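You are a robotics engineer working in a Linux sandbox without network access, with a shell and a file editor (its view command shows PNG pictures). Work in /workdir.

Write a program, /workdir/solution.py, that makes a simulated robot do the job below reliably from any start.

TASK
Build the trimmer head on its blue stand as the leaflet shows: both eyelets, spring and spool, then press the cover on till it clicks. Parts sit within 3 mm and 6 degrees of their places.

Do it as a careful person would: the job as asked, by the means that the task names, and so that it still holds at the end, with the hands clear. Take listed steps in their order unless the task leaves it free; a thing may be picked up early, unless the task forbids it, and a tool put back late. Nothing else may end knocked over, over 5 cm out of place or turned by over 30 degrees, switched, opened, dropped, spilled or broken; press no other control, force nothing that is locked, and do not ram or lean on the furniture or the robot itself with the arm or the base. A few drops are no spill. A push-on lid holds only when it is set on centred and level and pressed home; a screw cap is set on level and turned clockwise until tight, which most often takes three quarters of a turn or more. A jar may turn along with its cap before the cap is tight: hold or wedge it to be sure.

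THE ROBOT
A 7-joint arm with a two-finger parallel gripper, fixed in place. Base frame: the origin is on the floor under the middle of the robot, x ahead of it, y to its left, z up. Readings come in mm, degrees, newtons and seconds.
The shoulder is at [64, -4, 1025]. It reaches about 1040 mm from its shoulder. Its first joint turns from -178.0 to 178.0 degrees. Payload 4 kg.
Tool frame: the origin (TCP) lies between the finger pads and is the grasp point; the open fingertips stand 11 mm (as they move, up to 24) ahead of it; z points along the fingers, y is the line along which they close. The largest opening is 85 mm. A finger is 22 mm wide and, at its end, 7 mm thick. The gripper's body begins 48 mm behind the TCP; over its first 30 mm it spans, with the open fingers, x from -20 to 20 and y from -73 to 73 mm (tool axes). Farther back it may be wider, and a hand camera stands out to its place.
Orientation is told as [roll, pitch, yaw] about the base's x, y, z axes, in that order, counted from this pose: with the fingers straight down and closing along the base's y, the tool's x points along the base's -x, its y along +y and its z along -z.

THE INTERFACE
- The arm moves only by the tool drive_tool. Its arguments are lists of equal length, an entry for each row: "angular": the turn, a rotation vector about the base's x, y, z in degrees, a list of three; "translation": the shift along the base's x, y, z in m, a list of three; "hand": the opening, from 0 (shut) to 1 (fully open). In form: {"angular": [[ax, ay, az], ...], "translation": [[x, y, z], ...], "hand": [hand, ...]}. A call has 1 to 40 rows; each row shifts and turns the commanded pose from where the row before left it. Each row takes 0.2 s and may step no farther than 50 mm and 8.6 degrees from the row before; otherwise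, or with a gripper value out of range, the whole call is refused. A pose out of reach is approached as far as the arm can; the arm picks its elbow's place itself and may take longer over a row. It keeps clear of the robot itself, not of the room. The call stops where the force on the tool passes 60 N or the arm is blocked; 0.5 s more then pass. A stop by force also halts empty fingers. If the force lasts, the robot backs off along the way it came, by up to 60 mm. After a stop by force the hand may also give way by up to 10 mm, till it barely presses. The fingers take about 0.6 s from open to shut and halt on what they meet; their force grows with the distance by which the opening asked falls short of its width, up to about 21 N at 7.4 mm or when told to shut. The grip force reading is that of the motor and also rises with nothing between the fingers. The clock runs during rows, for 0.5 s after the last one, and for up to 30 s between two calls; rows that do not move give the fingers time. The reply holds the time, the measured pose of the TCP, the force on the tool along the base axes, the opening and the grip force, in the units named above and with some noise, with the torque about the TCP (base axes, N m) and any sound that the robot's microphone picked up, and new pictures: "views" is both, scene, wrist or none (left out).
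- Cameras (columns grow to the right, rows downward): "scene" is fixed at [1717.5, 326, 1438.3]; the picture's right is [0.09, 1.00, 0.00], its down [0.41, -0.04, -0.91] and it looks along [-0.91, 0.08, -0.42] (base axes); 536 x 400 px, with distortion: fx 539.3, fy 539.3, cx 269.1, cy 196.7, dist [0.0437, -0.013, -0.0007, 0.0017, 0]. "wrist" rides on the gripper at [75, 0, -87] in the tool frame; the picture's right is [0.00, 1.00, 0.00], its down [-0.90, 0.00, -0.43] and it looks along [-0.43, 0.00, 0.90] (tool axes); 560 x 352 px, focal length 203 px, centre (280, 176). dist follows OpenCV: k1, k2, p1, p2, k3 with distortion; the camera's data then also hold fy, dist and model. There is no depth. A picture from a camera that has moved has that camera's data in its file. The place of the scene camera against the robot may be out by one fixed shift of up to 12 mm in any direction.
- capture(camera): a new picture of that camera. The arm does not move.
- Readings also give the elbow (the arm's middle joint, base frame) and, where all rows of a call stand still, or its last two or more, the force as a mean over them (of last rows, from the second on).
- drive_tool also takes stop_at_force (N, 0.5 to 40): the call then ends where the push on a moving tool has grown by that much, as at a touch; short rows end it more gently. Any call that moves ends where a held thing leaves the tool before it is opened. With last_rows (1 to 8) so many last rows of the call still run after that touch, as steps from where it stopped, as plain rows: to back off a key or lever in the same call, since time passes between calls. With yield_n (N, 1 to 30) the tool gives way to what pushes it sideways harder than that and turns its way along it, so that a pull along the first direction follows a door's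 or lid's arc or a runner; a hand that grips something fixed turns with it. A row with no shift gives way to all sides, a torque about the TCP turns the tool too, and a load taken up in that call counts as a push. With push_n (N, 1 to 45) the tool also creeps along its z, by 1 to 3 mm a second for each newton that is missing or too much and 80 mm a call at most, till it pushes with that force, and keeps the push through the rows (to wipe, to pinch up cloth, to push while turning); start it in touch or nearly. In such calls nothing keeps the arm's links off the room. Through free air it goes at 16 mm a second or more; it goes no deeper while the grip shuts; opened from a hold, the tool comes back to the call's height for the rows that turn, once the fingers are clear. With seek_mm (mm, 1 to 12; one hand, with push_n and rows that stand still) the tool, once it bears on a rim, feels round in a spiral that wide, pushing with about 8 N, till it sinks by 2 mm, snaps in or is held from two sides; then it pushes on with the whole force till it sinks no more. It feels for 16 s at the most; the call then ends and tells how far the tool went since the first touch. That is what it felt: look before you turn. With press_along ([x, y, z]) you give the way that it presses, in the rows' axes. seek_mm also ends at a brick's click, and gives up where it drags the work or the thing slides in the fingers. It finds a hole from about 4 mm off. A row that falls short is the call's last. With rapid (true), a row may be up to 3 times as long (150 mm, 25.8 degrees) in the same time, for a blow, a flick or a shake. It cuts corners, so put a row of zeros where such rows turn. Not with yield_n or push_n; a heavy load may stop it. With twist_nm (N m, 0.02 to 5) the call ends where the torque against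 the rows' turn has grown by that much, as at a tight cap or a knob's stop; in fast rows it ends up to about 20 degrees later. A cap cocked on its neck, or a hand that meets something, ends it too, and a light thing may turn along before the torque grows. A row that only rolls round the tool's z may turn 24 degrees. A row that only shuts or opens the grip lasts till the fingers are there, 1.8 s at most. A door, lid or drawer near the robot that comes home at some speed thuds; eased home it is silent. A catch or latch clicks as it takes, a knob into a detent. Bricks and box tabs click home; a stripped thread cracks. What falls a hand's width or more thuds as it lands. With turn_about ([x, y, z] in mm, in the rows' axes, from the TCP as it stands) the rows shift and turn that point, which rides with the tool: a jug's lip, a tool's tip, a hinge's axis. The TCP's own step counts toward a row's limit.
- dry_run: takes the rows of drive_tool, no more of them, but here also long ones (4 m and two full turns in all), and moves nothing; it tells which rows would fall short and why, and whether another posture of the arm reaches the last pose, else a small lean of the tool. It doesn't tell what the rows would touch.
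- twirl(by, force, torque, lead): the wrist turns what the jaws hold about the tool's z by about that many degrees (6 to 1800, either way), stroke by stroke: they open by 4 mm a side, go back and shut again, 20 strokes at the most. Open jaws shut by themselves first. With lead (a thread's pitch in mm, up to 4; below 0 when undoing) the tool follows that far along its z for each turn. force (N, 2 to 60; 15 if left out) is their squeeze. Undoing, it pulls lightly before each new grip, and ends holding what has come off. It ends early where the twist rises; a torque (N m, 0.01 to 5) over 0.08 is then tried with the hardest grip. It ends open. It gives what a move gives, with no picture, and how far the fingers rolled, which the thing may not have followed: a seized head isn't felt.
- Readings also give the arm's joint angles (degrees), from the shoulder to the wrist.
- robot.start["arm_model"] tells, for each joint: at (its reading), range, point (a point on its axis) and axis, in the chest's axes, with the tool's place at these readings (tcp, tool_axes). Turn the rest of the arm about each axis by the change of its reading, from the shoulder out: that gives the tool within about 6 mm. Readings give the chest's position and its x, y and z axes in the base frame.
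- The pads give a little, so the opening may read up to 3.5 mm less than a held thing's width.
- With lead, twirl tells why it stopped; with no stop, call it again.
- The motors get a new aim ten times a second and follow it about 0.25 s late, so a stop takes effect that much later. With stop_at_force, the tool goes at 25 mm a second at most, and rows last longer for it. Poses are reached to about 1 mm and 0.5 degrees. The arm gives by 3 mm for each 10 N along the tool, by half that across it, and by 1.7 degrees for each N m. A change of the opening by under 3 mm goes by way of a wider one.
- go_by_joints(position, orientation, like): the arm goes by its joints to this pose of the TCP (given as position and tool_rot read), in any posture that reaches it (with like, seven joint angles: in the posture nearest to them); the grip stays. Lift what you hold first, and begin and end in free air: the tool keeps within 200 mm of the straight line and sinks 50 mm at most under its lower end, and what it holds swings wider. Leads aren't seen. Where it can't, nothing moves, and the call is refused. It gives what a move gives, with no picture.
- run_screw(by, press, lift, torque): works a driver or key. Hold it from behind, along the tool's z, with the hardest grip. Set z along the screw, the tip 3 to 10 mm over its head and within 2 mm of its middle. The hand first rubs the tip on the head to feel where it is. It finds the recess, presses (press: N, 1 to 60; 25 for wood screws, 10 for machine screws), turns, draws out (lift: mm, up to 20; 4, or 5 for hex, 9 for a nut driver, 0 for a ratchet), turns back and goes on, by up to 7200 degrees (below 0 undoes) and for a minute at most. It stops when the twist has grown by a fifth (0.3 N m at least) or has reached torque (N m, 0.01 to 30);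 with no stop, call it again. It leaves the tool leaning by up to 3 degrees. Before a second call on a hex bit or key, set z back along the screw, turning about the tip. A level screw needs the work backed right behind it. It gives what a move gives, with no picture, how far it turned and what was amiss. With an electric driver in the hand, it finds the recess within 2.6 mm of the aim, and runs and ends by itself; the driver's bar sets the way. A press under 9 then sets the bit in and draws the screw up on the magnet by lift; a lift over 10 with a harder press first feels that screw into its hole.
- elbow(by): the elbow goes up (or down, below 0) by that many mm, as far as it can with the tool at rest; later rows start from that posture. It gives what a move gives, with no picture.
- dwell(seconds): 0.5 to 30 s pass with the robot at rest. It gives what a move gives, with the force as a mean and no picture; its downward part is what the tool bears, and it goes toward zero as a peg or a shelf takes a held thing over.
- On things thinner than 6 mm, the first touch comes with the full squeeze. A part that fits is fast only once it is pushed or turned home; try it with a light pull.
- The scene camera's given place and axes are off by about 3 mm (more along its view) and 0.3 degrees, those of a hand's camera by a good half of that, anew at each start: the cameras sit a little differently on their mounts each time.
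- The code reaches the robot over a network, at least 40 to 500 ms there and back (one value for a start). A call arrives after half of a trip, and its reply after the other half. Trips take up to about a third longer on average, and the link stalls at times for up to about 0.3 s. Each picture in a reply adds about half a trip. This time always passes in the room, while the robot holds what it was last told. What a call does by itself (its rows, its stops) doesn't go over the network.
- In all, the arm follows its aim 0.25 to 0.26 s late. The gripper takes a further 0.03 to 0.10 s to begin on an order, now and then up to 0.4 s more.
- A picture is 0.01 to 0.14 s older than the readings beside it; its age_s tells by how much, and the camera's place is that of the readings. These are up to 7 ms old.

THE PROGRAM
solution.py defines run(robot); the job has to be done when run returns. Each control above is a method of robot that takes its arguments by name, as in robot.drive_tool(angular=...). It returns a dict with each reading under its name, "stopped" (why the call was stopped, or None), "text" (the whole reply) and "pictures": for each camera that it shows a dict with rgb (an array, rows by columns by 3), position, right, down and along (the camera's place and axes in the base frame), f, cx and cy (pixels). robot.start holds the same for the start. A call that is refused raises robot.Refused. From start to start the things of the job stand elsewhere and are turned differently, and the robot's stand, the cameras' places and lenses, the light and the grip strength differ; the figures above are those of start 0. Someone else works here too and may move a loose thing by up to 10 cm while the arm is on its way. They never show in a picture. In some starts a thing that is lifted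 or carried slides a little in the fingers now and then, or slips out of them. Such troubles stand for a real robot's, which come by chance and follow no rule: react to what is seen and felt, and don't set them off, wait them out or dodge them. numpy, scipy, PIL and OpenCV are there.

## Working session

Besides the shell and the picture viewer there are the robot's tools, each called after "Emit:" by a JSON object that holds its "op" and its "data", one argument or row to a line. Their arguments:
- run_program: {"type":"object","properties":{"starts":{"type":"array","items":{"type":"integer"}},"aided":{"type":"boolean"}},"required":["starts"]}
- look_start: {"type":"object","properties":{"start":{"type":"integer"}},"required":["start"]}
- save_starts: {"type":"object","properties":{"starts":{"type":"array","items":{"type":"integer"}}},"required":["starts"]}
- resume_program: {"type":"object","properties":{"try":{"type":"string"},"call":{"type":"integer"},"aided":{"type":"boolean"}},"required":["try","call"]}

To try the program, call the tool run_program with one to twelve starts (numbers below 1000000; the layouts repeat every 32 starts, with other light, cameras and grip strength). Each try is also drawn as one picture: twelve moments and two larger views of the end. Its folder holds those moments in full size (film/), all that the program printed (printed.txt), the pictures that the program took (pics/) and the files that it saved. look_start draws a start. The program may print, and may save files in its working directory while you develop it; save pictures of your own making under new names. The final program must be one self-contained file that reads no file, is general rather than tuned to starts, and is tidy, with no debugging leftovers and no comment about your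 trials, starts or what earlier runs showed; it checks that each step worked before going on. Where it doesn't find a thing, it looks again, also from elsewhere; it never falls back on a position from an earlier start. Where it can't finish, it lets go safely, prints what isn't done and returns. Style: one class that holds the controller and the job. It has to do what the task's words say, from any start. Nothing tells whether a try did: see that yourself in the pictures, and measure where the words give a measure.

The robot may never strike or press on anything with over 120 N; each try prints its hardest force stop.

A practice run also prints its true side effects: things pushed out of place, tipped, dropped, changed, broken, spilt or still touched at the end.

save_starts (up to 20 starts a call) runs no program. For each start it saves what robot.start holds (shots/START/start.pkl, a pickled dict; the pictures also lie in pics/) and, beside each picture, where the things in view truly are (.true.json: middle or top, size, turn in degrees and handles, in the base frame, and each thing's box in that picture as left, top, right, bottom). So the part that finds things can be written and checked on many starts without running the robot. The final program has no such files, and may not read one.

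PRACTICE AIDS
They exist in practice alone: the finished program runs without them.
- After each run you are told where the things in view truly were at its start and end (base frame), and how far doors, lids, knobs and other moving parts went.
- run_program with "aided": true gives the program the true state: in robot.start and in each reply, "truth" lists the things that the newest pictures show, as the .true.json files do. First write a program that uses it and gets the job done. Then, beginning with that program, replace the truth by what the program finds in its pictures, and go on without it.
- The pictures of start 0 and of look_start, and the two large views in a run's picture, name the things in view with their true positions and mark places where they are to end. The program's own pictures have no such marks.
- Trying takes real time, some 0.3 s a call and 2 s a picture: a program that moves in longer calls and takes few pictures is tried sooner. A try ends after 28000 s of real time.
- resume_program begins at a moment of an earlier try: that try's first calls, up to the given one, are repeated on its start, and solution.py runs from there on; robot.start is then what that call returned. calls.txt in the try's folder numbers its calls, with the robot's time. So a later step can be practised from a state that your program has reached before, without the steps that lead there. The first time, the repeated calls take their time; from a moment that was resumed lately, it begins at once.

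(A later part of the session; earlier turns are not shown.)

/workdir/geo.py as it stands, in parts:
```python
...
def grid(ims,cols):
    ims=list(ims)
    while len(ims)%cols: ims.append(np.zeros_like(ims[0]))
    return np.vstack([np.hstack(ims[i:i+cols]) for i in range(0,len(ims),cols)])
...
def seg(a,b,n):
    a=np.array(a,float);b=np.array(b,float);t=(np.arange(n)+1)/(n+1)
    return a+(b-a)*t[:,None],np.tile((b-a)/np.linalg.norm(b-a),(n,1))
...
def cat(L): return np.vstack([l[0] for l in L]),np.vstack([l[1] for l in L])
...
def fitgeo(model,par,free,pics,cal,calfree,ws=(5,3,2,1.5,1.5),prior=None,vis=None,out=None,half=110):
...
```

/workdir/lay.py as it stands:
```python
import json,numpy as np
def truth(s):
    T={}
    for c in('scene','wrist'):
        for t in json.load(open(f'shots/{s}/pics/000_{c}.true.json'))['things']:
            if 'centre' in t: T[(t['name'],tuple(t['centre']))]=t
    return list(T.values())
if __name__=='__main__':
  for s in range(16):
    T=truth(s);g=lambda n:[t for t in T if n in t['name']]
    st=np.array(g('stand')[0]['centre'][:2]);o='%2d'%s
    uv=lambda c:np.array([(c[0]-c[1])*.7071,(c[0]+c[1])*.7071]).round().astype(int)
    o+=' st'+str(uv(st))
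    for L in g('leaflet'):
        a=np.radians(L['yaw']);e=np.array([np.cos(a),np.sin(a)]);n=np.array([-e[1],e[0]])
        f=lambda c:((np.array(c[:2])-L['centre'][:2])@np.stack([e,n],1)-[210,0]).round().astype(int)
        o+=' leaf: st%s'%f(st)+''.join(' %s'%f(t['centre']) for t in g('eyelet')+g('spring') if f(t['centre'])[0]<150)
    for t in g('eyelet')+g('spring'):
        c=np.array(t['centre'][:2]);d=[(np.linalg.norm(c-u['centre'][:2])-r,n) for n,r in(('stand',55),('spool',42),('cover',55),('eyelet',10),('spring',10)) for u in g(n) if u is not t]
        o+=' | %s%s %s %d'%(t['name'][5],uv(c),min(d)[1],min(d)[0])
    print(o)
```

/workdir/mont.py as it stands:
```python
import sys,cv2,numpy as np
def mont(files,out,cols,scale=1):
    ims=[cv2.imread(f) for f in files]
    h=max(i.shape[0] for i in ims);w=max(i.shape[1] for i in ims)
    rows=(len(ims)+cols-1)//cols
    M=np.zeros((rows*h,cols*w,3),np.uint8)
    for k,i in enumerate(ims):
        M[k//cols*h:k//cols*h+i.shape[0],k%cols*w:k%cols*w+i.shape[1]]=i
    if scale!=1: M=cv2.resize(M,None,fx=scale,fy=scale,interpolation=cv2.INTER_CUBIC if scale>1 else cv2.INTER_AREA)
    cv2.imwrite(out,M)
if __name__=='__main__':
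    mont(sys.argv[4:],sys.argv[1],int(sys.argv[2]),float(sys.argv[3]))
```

View /workdir/v/a.png

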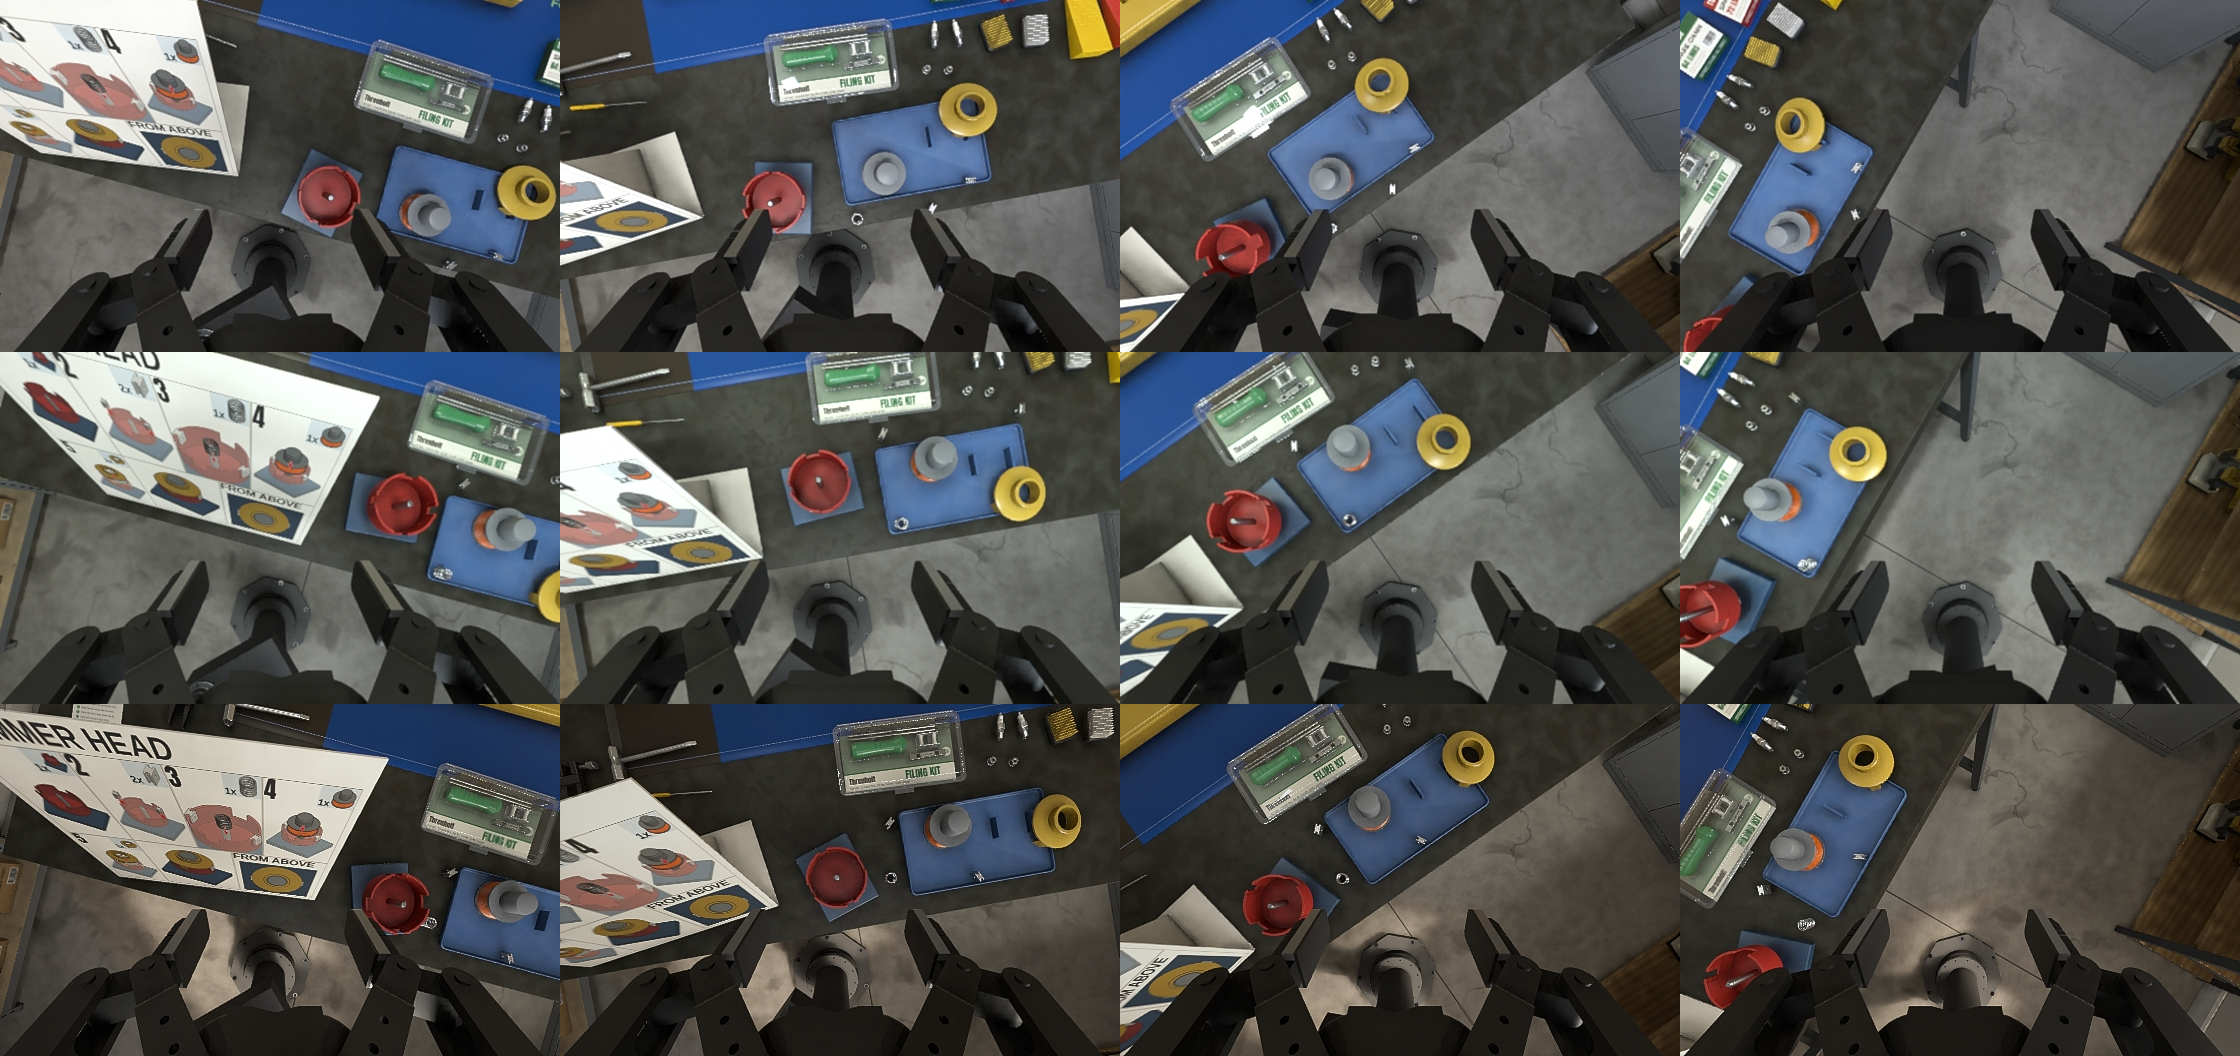

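View /workdir/v/b.png

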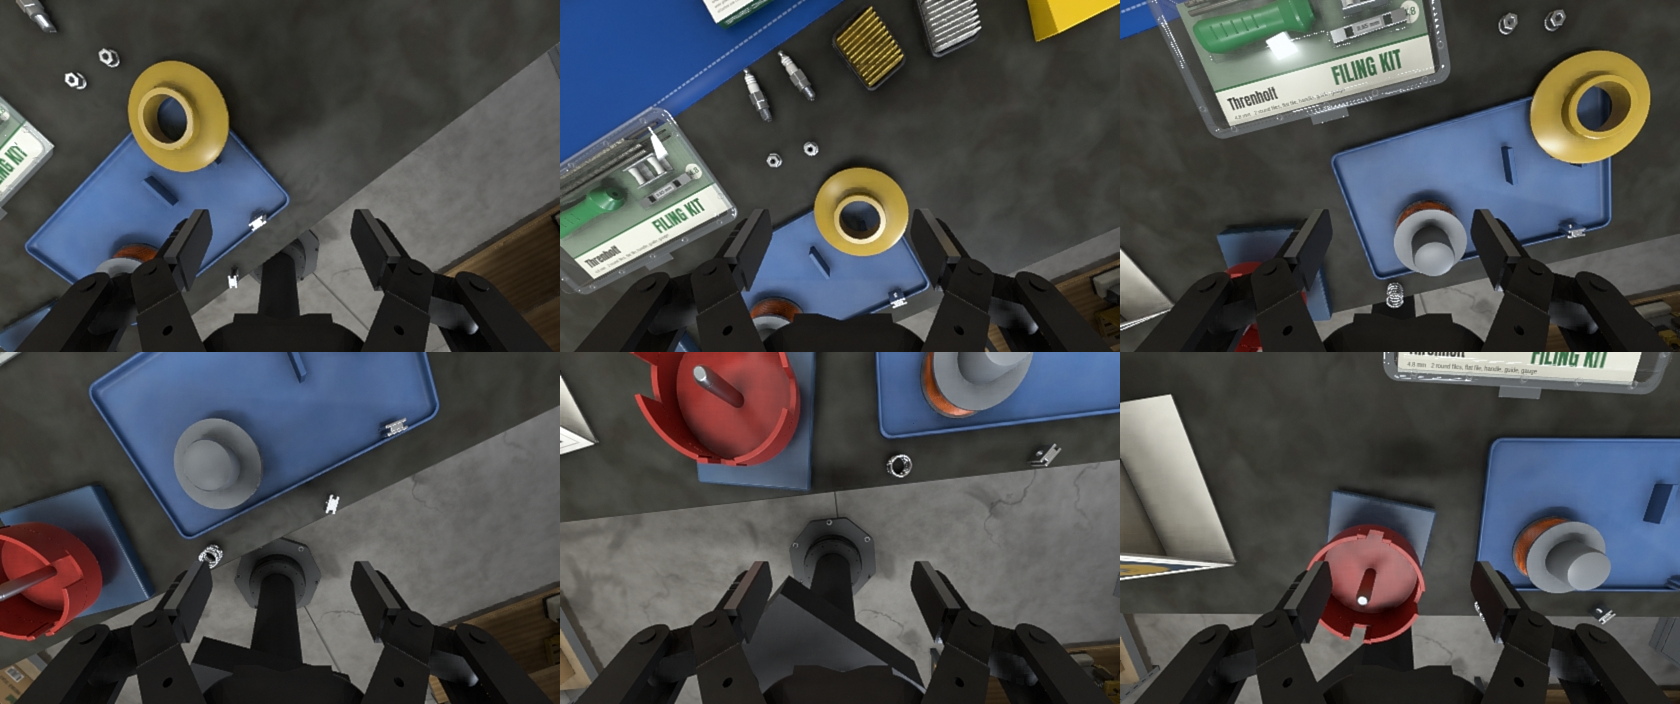

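```bash
cd /workdir && cat > t.py <<'E'
from lay import *
for s in range(16):
    T=truth(s);g=lambda n:[t for t in T if n in t['name']]
    o='%2d'%s
    for n in('stand','eyelet','spring','spool','cover'):
        for t in g(n):
            c=np.array(t['centre']); o+=' | %s r%3d az%3d z%d y%4d t%d'%(n[:3],np.hypot(c[0]-60,c[1]),np.degrees(np.arctan2(c[1],c[0]-60)),c[2],t['yaw'],t['tilt'])
    print(o)
print([t for t in truth(0) if 'leaf' in t['name']])
E
python t.py; python lay.py; cat runs/009*/printed.txt | tail -40 | cut -c1-200
```

```text
 0 | sta r656 az 50 z846 y 156 t0 | eye r626 az 22 z813 y  -2 t0 | eye r625 az 11 z809 y 154 t0 | spr r818 az 10 z811 y -70 t0 | spo r674 az 32 z835 y 135 t0 | cov r728 az 24 z821 y 131 t7
 1 | sta r479 az 49 z846 y  34 t0 | eye r480 az 12 z809 y -83 t0 | eye r566 az  7 z813 y  40 t0 | spr r422 az 30 z811 y 103 t0 | spo r521 az 25 z835 y -35 t0 | cov r693 az 13 z822 y 107 t8
 2 | sta r560 az 45 z846 y-139 t0 | eye r665 az 46 z809 y  75 t0 | eye r729 az 23 z809 y -66 t0 | spr r604 az 19 z815 y  71 t0 | spo r623 az 27 z835 y -47 t0 | cov r681 az 14 z824 y -47 t0
 3 | sta r592 az 38 z846 y 140 t0 | eye r845 az  8 z809 y -55 t0 | eye r709 az 27 z809 y -79 t0 | spr r535 az 20 z815 y-136 t0 | spo r676 az 18 z835 y  44 t0 | cov r690 az  2 z821 y-112 t5
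 4 | sta r511 az 35 z846 y  63 t0 | eye r636 az 25 z809 y  89 t0 | eye r592 az  5 z813 y -18 t0 | spr r523 az 22 z811 y  65 t0 | spo r655 az 14 z835 y  82 t0 | cov r775 az  0 z821 y  93 t5
 5 | sta r587 az 31 z846 y 138 t0 | eye r692 az 21 z809 y-141 t0 | eye r594 az 20 z809 y-173 t0 | spr r862 az  3 z811 y -66 t0 | spo r671 az  9 z835 y -77 t0 | cov r755 az  0 z823 y -35 t7
 6 | sta r434 az 42 z846 y   2 t0 | eye r578 az 46 z809 y -81 t0 | eye r557 az 38 z809 y-105 t0 | spr r511 az  1 z811 y  84 t0 | spo r543 az 22 z835 y -45 t0 | cov r674 az  9 z821 y 106 t6
 7 | sta r588 az 32 z846 y 132 t0 | eye r473 az 36 z809 y 174 t0 | eye r462 az 19 z809 y-154 t0 | spr r687 az -2 z815 y  56 t0 | spo r670 az 13 z835 y 138 t0 | cov r763 az  4 z823 y-153 t7
 8 | sta r567 az 47 z846 y 135 t0 | eye r618 az 18 z813 y 118 t0 | eye r471 az 53 z809 y-115 t0 | spr r559 az  7 z815 y -23 t0 | spo r565 az 23 z835 y -39 t0 | cov r689 az  0 z818 y -52 t0
 9 | sta r585 az 45 z846 y   7 t0 | eye r491 az 26 z809 y -69 t0 | eye r552 az 24 z813 y  77 t0 | spr r651 az  7 z815 y 166 t0 | spo r628 az 26 z835 y  56 t0 | cov r776 az  9 z821 y  44 t4
10 | sta r515 az 34 z846 y -59 t0 | eye r391 az 26 z809 y  89 t0 | eye r621 az  1 z813 y-164 t0 | spr r398 az 41 z811 y 161 t0 | spo r621 az 11 z835 y-148 t0 | cov r730 az -3 z821 y -70 t5
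11 | sta r634 az 42 z846 y-127 t0 | eye r559 az 26 z809 y  24 t0 | eye r682 az 29 z809 y -62 t0 | spr r640 az 29 z811 y  45 t0 | spo r705 az 17 z835 y-134 t0 | cov r756 az  8 z823 y -26 t4
12 | sta r546 az 43 z846 y -44 t0 | eye r627 az 30 z813 y -31 t0 | eye r798 az 15 z809 y 121 t0 | spr r612 az  8 z815 y -29 t0 | spo r635 az 24 z835 y 127 t0 | cov r687 az 12 z824 y -46 t0
13 | sta r512 az 33 z846 y -43 t0 | eye r664 az 15 z809 y   2 t0 | eye r519 az  8 z813 y-142 t0 | spr r421 az 32 z811 y  53 t0 | spo r582 az 11 z835 y -48 t0 | cov r742 az -2 z822 y  68 t4
14 | sta r508 az 27 z846 y -38 t0 | eye r640 az 19 z809 y 101 t0 | eye r539 az -2 z809 y  74 t0 | spr r593 az 18 z811 y -95 t0 | spo r655 az  7 z835 y  83 t0 | cov r801 az  3 z820 y -44 t2
15 | sta r585 az 64 z846 y  28 t0 | eye r454 az 28 z813 y  34 t0 | eye r667 az 30 z809 y 101 t0 | spr r590 az 53 z811 y-126 t0 | spo r537 az 42 z835 y -49 t0 | cov r553 az 20 z821 y-123 t7
[]
 0 st[-26 695] | e[278 623] cover 48 | e[389 563] eyelet 116 | s[500 721] cover 145
 1 st[  3 520] | e[304 445] spool 83 | e[390 489] eyelet 86 | s[148 452] spool 64
 2 st[ 40 602] leaf: st[130 -31] [114  74] | e[ 28 708] stand 51 | e[308 722] cover 68 | s[303 588] cover 40
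 3 st[112 631] | e[544 723] cover 120 | e[255 720] spool 72 | s[261 531] spool 101
 4 st[131 547] leaf: st[138 -78] | e[259 641] spool 73 | e[421 499] spool 79 | s[241 527] stand 57
 5 st[180 614] leaf: st[129  12] | e[316 678] eyelet 88 | e[290 583] stand 59 | s[617 685] cover 63
 6 st[ 58 477] leaf: st[118 -47] [88 97] | e[ 25 621] eyelet 72 | e[104 596] eyelet 72 | s[395 413] cover 127
 7 st[167 618] | e[115 510] stand 64 | e[242 460] stand 120 | s[545 511] cover 59
 8 st[ 13 610] leaf: st[112  74] [ 79 -29] | e[316 597] spool 31 | e[-25 509] stand 52 | s[383 486] cover 102
 9 st[ 35 628] leaf: st[172  43] | e[202 508] eyelet 52 | e[239 559] spool 39 | s[439 559] cover 72
10 st[136 549] | e[166 414] stand 83 | e[468 495] spool 66 | s[ 64 441] stand 75
11 st[ 74 676] leaf: st[112  25] | e[221 572] spring 78 | e[221 701] spring 32 | s[211 660] eyelet 32
12 st[ 56 589] | e[201 649] spool 27 | e[430 741] cover 64 | s[407 535] cover 34
13 st[147 544] leaf: st[160  42] | e[371 621] spool 52 | e[351 460] spool 25 | s[135 453] stand 37
14 st[193 528] | e[314 622] spring 39 | e[440 407] spool 112 | s[308 573] eyelet 39
15 st[-153  595] | e[171 478] cover 68 | e[211 688] cover 101 | s[-42 626] stand 60
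more 241.9 [449.4, 400.1, 922.6] [0.4, 0.0, -48.2] F [-3.8, -4.5, 26.7] w 57.3 29.3  mean force: [-4.25, -3.98, 26.26]
more 243.3 [449.6, 400.0, 921.8] [0.2, -0.2, -48.2] F [-5.7, -3.7, 26.8] w 57.3 29.5  mean force: [-6.06, -4.56, 27.9]
more 244.8 [449.6, 400.1, 920.9] [0.2, -0.6, -48.1] F [-4.5, -3.5, 26.6] w 57.3 29.9  mean force: [-4.36, -3.85, 27.79]
more 246.3 [449.6, 400.0, 920.1] [0.2, -0.7, -48.1] F [-4.5, -3.6, 29.0] w 57.3 29.5  mean force: [-5.11, -3.9, 29.51]
more 247.8 [449.5, 400.0, 919.5] [0.2, -0.8, -48.0] F [-4.4, -2.7, 30.4] w 57.3 29.2  mean force: [-5.45, -4.12, 30.5]
more 249.2 [449.7, 399.9, 918.5] [0.2, -0.9, -48.0] F [-5.1, -5.3, 31.5] w 57.3 29.2  mean force: [-5.66, -4.34, 32.31]
more 250.7 [449.9, 400.0, 918.1] [0.2, -0.9, -48.0] F [-5.6, -4.4, 32.8] w 57.3 29.2  mean force: [-5.75, -4.57, 33.41]
more 252.2 [450.1, 400.0, 917.7] [0.0, -0.9, -48.0] F [-5.4, -5.3, 34.0] w 57.3 29.8  mean force: [-5.31, -4.42, 34.17]
  OFF [ 0.3  0.7 18.1] j [50.4, 39.8, 7.6, 72.9, -3.9, 67.9, 89.2] el [237.1, 206.1, 1345.8] 256.7 [450.0, 400.0, 918.2] [-0.2, -1.3, -47.8] F [-0.3, -0.5, -0.2] w 79.9 0.0  mean force: [0.18, -0.22, 
clock: 256.7
position: [450.0, 400.0, 918.2]
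tool_rot: [-0.2, -1.3, -47.8]
ft_force: [-0.3, -0.5, -0.2]
mean force: [0.18, -0.22, -0.04]
torque: [0.01, 0.0, -0.02]
gripper_width: 79.9
finger_force: 0.0
joint angles: [50.4, 39.8, 7.6, 72.9, -3.9, 67.9, 89.2]
elbow: [237.1, 206.1, 1345.8]
joints allow a turn about the tool's z of: [300.0, -120.0]
chest position: [-0.1, -0.2, 1024.8]
chest axes: [[1.0, 0.0, 0.0], [0.0, 1.0, 0.0], [0.0, 0.0, 1.0]]
Traceback (most recent call last):
  File "solution.py", line 378, in run
    try: job(b)
         ~~~^^^
  File "solution.py", line 448, in job
    b.snap(); b.shift(UP*5); b.set_opening(80); b.drive([*b.aim[:2],975]); v=b.snap()
                             ~~~~~~~~~~~~~^^^^
  File "solution.py", line 150, in set_opening
    self.drive(rest=2)
    ~~~~~~~~~~^^^^^^^^
  File "solution.py", line 374, in drive
    if np.linalg.norm(e)>10: print(s.reading['text'][-600:]); raise SystemError
                                                              ^^^^^^^^^^^^^^^^^
SystemError
```

View /workdir/start0/pics/000_scene.png

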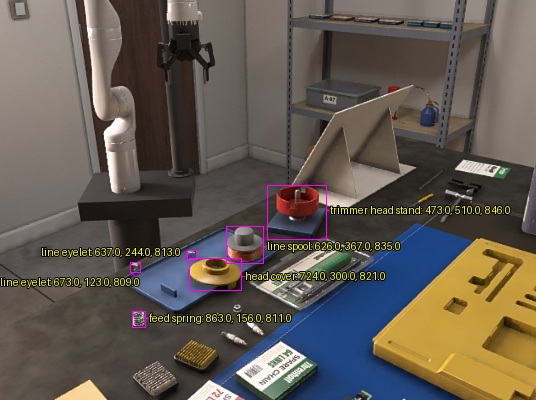

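```bash
cd /workdir && ls runs && cat > t.py <<'E'
import pickle,cv2,numpy as np,glob
from geo import *
for f in sorted(glob.glob('runs/00[3-9]*/log.pkl')):
    L=pickle.load(open(f,'rb')); print(f,[l.get('name') for l in L])
E
python t.py | cut -c1-600; python - <<'E'
import pickle
s=pickle.load(open('/workdir/shots/3/start.pkl','rb'))
print(s.keys()); print(s['arm_model'])
E
```

```text
002_start1
003_start2
004_start8
005_start2
006_start0
007_start0
008_start2
009_start2
010_start1
010_start10
010_start11
010_start12
010_start13
010_start15
010_start3
010_start4
010_start5
010_start6
010_start7
010_start8
runs/003_start2/log.pkl ['leaf0', 'leaf1', 'leaf2', 'house0_0', 'house-49_0', 'house-49_-35', 'house-139_0', 'house-139_-35', 'house-229_-35']
runs/004_start8/log.pkl ['cover_-52_0', 'cover_-52_-35', 'cover_-142_0', 'cover_-142_-30', 'cover_-232_-35', 'cover_-322_-35', 'spring_-322_-35', 'spring_-232_0', 'spring_-142_0', 'spring_-52_-35', 'spool_-40_0', 'spool_-40_-35', 'spool_-220_-35', 'eye_-242_-35', 'eye_-152_0', 'eye_-62_0', 'eye_28_-35']
runs/005_start2/log.pkl ['h0_140', 'h0_200', 'h-49_140', 'h-49_200', 'h-94_140', 'h-94_200', 'h-139_140', 'h-139_200', 'h-184_140', 'h-184_200', 'h-229_140', 'h-229_200', 'h-274_140', 'h-274_200', 'w0.70', 'w0.45', 'w0.25', 'w0.12', 'w0.00']
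runs/006_start0/log.pkl ['house', 'house', 'house', 'house', 'house', 'house', 'eye', 'eye', 'held', 'held', 'held', 'held', 'held', 'held', 'eye', 'eye', 'held', 'held', 'held', 'held', 'held', 'held', 'spring', 'spring', 'spring', 'spring', 'spring', 'spool', 'spool', 'spool', 'spool', 'spool', 'cover', 'cover', 'cover', 'cover', 'cover', 'cover', 'cover', 'cover', 'cover', 'cover']
runs/007_start0/log.pkl ['house', 'house', 'house', 'house', 'house', 'house', 'eye', 'eye', 'held', 'held', 'held', 'held', 'held', 'held', 'eye', 'eye', 'held', 'held', 'held', 'held', 'held', 'held']
runs/008_start2/log.pkl ['house', 'house', 'house', 'house', 'house', 'house', 'eye', 'held', 'held', 'held', 'held', 'held', 'held', 'spring', 'spring', 'spring', 'spring', 'spring', 'spool', 'spool', 'spool', 'spool', 'spool', 'cover', 'cover', 'cover', 'cover', 'cover', 'cover', 'cover', 'cover', 'cover', 'cover']
runs/009_start2/log.pkl ['', 'house', 'house', 'house', 'house', 'house', 'house', 'eye', 'held', 'held', 'held', 'held', 'held', 'held', 'spring', 'spring', 'spring', 'spring', 'spring', 'spool', 'spool', 'spool', 'spool', 'spool', 'cover', 'cover', 'cover', 'cover', 'cover', 'cover', 'cover', 'cover', 'cover']
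dict_keys(['stopped', 'text', 'clock', 'position', 'tool_rot', 'ft_force', 'torque', 'gripper_width', 'finger_force', 'joint angles', 'elbow', 'chest position', 'chest axes', 'pictures', 'arm_model'])
{'at': [30.68, 13.62, -8.94, 74.19, 2.09, 92.32, 140.7], 'range': [[-175.0, 175.0], [-126.0, 126.0], [-175.0, 175.0], [2.0, 145.0], [-175.0, 175.0], [-117.0, 117.0], [-175.0, 175.0]], 'point': [[60.0, 0.0, -128.4], [62.7, -4.6, 0.0], [108.6, 15.2, 204.5], [147.1, 45.4, 409.2], [304.3, 182.1, 418.0], [386.1, 249.3, 422.3], [386.0, 249.5, 254.9]], 'axis': [[0.0, 0.0, 1.0], [-0.5102, 0.8601, 0.0], [-0.2025, -0.1201, -0.9719], [-0.6339, 0.7725, 0.0366], [-0.7734, -0.6326, -0.0411], [-0.6332, 0.774, 0.0002], [-0.0003, -0.0005, 1.0]], 'slides': [False, False, False, False, False, False, False], 'tcp': [386.1, 249.6, 112.8], 'tool_axes': [[-1.0, 0.0003, -0.0003], [0.0003, 1.0, 0.0005], [0.0003, 0.0005, -1.0]]}
```

```bash
cd /workdir && cat > t.py <<'E'
import pickle,cv2,numpy as np,glob
from geo import *
L=pickle.load(open('runs/006_start0/log.pkl','rb'))
def cr(l,u,v,h,out=400):
    s=out/(2*h); M=np.array([[s,0,out/2-u*s],[0,s,out/2-v*s]])
    return cv2.warpAffine(l['pic']['rgb'][...,::-1].copy(),M,(out,out),flags=cv2.INTER_CUBIC)
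ims=[cr(L[6],280,79,35),cr(L[7],280,190,35),cr(L[8],280,215,40),cr(L[9],280,215,40),cr(L[11],280,215,40),
cr(L[13],280,150,50),cr(L[22],280,79,35),cr(L[23],280,190,35),cr(L[24],280,215,45),cr(L[26],280,150,90)]
L=pickle.load(open('runs/009_start2/log.pkl','rb'))
ims+=[cr(L[7],280,190,35),cr(L[9],280,215,40),cr(L[11],280,215,40),cr(L[14],280,79,35),cr(L[18],280,150,50)]
cv2.imwrite('v/a.png',grid(ims,5))
E
python t.py
```

```text
(no output)
```

View /workdir/v/a.png

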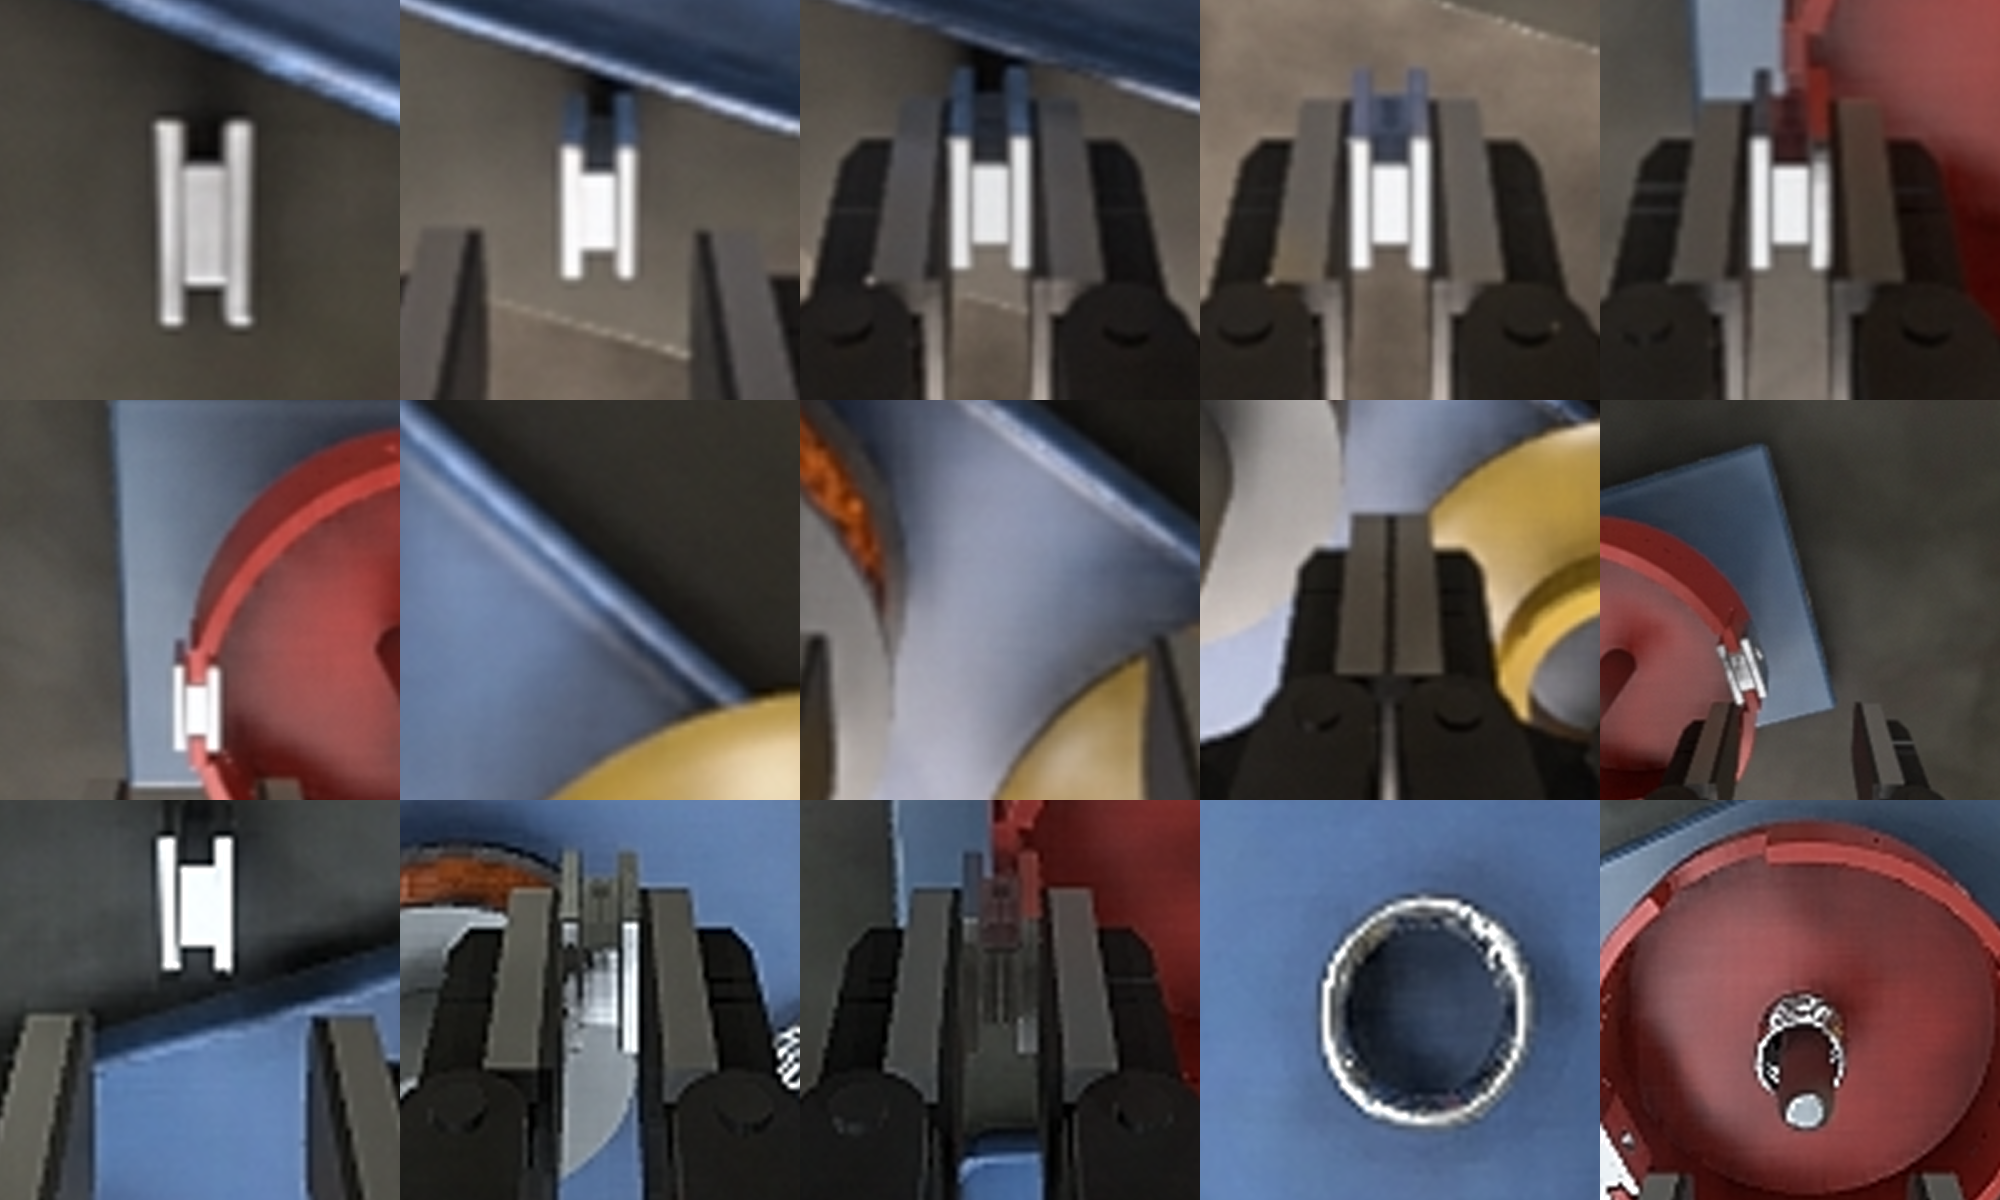

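```bash
cd /workdir && cat > t.py <<'E'
import pickle,cv2,numpy as np,glob
from geo import *
ims=[]
for s in (1,3,4,5,6,7,8,10,11,12,13,15):
    L=pickle.load(open(f'runs/010_start{s}/log.pkl','rb'))
    W=[cv2.blur(l['pic']['rgb'].min(2),(3,3)) for l in L[:4]]
    ref=np.percentile(np.array(W),98)
    print(s,ref,[int(np.percentile(w[:200],90)) for w in W],[int(np.percentile(w[:200],99.5)) for w in W])
    for l,w in list(zip(L,W))[:2]:
        im=l['pic']['rgb'][...,::-1].copy()
        m=(w>.8*ref).astype('u1')
        n,lab,st,_=cv2.connectedComponentsWithStats(m)
        k=1+st[1:,4].argmax()
        for k in range(1,n):
          if st[k,4]>600:
            h=cv2.convexHull(cv2.findNonZero((lab==k).astype('u1')))
            cv2.polylines(im,[h],True,(255,0,255),2)
        ims.append(cv2.resize(im,None,fx=.6,fy=.6,interpolation=cv2.INTER_AREA))
cv2.imwrite('v/a.png',grid(ims,6))
E
python t.py
```

```text
1 233.0 [230, 126, 116, 112] [249, 254, 248, 237]
3 240.0 [230, 194, 122, 124] [253, 254, 239, 246]
4 192.0 [186, 150, 89, 97] [212, 199, 162, 168]
5 236.0 [228, 232, 93, 102] [243, 243, 172, 182]
6 199.0 [168, 150, 134, 153] [211, 254, 246, 240]
7 229.0 [226, 195, 147, 129] [255, 228, 251, 214]
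8 193.0 [189, 106, 106, 135] [230, 235, 164, 209]
10 214.0 [195, 154, 111, 128] [228, 240, 206, 221]
11 233.0 [211, 223, 149, 135] [238, 255, 229, 183]
12 242.0 [233, 217, 134, 133] [255, 255, 224, 228]
13 197.0 [186, 119, 79, 93] [236, 250, 178, 185]
15 196.0 [181, 110, 126, 140] [231, 222, 223, 241]
```

View /workdir/v/a.png

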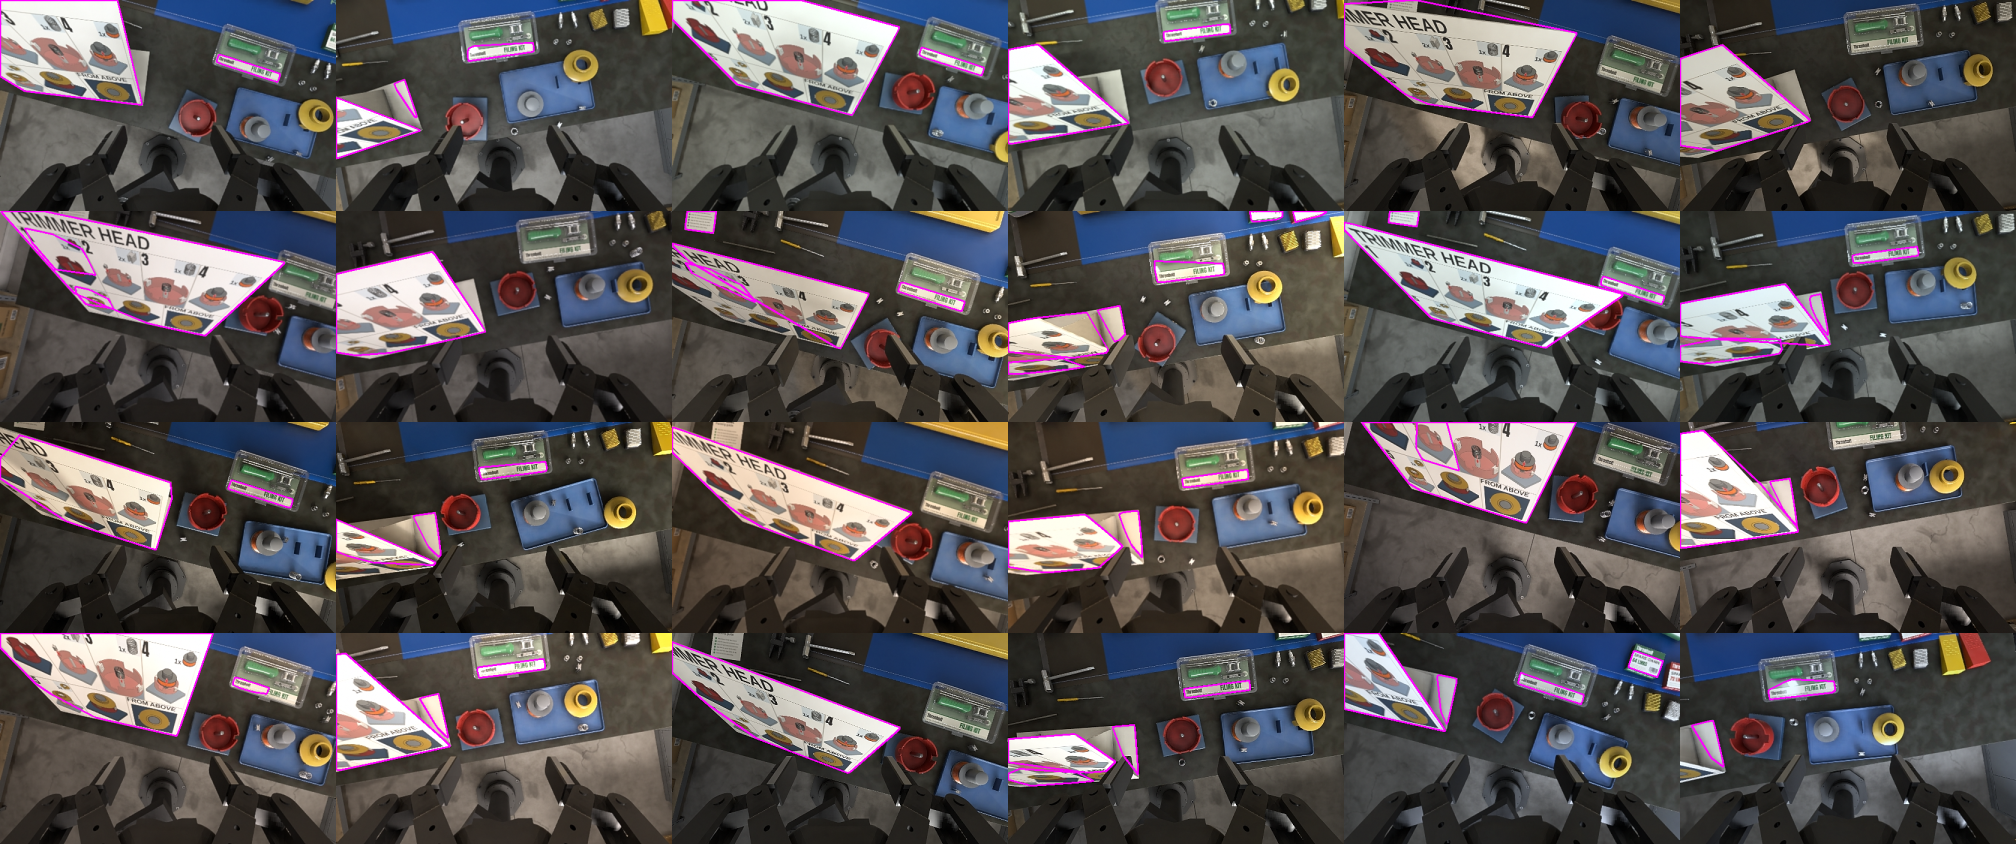

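```bash
cd /workdir && cat > t.py <<'E'
import pickle,cv2,numpy as np,glob
from geo import *
for s in (4,5,11,12,8):
    L=pickle.load(open(f'runs/010_start{s}/log.pkl','rb'))
    t=[t for l in L for t in l['truth'] if 'leaf' in t['name']][0]; print(t)
    def model(q,c):
        w=q['w'];A=lambda u:(u,q['v0'],0);B=lambda u:(u,q['v1'],q['h'])
        return cat([seg(A(-w),A(w),30),seg(B(-w),B(w),30),seg(A(w),B(w),30),seg(A(-w),B(-w),30)])
    pics=[{k:(np.array(v) if k in('position','right','down','along') else v) for k,v in l['pic'].items()} for l in L[:2]]
    fitgeo(model,dict(x=t['centre'][0]-1,y=t['centre'][1],z=800,yaw=t['yaw'],w=210,v0=-96,v1=96,h=265),['w','v0','v1','h','yaw'],pics,np.zeros(6),[],ws=(16,10,5,3,2),out=f'v/l{s}.png',half=250)
L=pickle.load(open('runs/009_start2/log.pkl','rb'))
t=[t for t in L[1]['truth'] if 'stand' in t['name']][0];print(t)
def model(q,c):
    a,b=q['a'],q['b'];P=[(a,b,0),(-a,b,0),(-a,-b,0),(a,-b,0)]
    return cat([seg(P[i],P[(i+1)%4],25) for i in range(4)])
def vis(q,P,c):
    k=((882-q['z'])/(c[2]));Q=P+(c-P)*k;k2=(845-q['z'])/c[2];Q2=P+(c-P)*k2
    return (np.hypot(Q[:,0],Q[:,1])>58)&(np.hypot(Q2[:,0],Q2[:,1])>58)
pics=[{k:(np.array(v) if k in('position','right','down','along') else v) for k,v in l['pic'].items()} for l in L[:7]]
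fitgeo(model,dict(x=t['centre'][0]-1,y=t['centre'][1],z=812,yaw=t['yaw'],a=75,b=60),['x','y','z','yaw','a','b'],pics,L[8]['fix'],[],vis=vis,out='v/b.png')
E
python t.py; python mont.py v/a.png 2 0.5 v/l4.png v/l5.png v/b.png
```

```text
{'name': 'trimmer head leaflet', 'centre': [248.0, 566.0, 933.0], 'size': [420.0, 193.0, 265.0], 'yaw': -37.0, 'tilt': 0, 'foot_top_z': [800.0, 1065.0]}
n 114 mad 0.282 {'w': '209.20±0.11', 'v0': '-95.59±0.19', 'v1': '64.96±0.21', 'h': '280.38±0.27', 'yaw': '-36.67±0.04'} cal [0. 0. 0. 0. 0. 0.] []
{'name': 'trimmer head leaflet', 'centre': [301.0, 525.0, 933.0], 'size': [420.0, 193.0, 265.0], 'yaw': -42.0, 'tilt': 0, 'foot_top_z': [800.0, 1065.0]}
n 126 mad 0.194 {'w': '212.04±0.09', 'v0': '-96.69±0.14', 'v1': '68.53±0.14', 'h': '286.84±0.19', 'yaw': '-42.06±0.03'} cal [0. 0. 0. 0. 0. 0.] []
{'name': 'trimmer head leaflet', 'centre': [292.0, 644.0, 933.0], 'size': [420.0, 193.0, 265.0], 'yaw': -47.0, 'tilt': 0, 'foot_top_z': [800.0, 1065.0]}
n 87 mad 0.223 {'w': '208.85±0.28', 'v0': '-96.83±0.12', 'v1': '-130.71±0.34', 'h': '46.13±1.81', 'yaw': '-46.85±0.06'} cal [0. 0. 0. 0. 0. 0.] []
{'name': 'trimmer head leaflet', 'centre': [257.0, 642.0, 933.0], 'size': [420.0, 193.0, 265.0], 'yaw': -42.0, 'tilt': 0, 'foot_top_z': [800.0, 1065.0]}
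n 122 mad 0.215 {'w': '204.98±0.33', 'v0': '-95.05±0.11', 'v1': '-91.75±0.25', 'h': '106.75±5.67', 'yaw': '-42.45±0.04'} cal [0. 0. 0. 0. 0. 0.] []
{'name': 'trimmer head leaflet', 'centre': [170.0, 612.0, 933.0], 'size': [420.0, 193.0, 265.0], 'yaw': -48.0, 'tilt': 0, 'foot_top_z': [800.0, 1065.0]}
n 78 mad 0.277 {'w': '214.32±0.27', 'v0': '-97.41±0.12', 'v1': '84.54±0.34', 'h': '270.70±0.60', 'yaw': '-47.55±0.05'} cal [0. 0. 0. 0. 0. 0.] []
{'name': 'trimmer head stand', 'centre': [454.0, 398.0, 846.0], 'size': [150.0, 120.0, 93.0], 'yaw': -139.0, 'tilt': 0, 'foot_top_z': [800.0, 893.0]}
n 209 mad 0.206 {'x': '453.77±0.04', 'y': '397.97±0.04', 'z': '809.77±0.38', 'yaw': '-139.29±0.04', 'a': '75.16±0.09', 'b': '59.67±0.08'} cal [-0.28  1.02 -1.69 -0.01 -0.02  0.11] []
```

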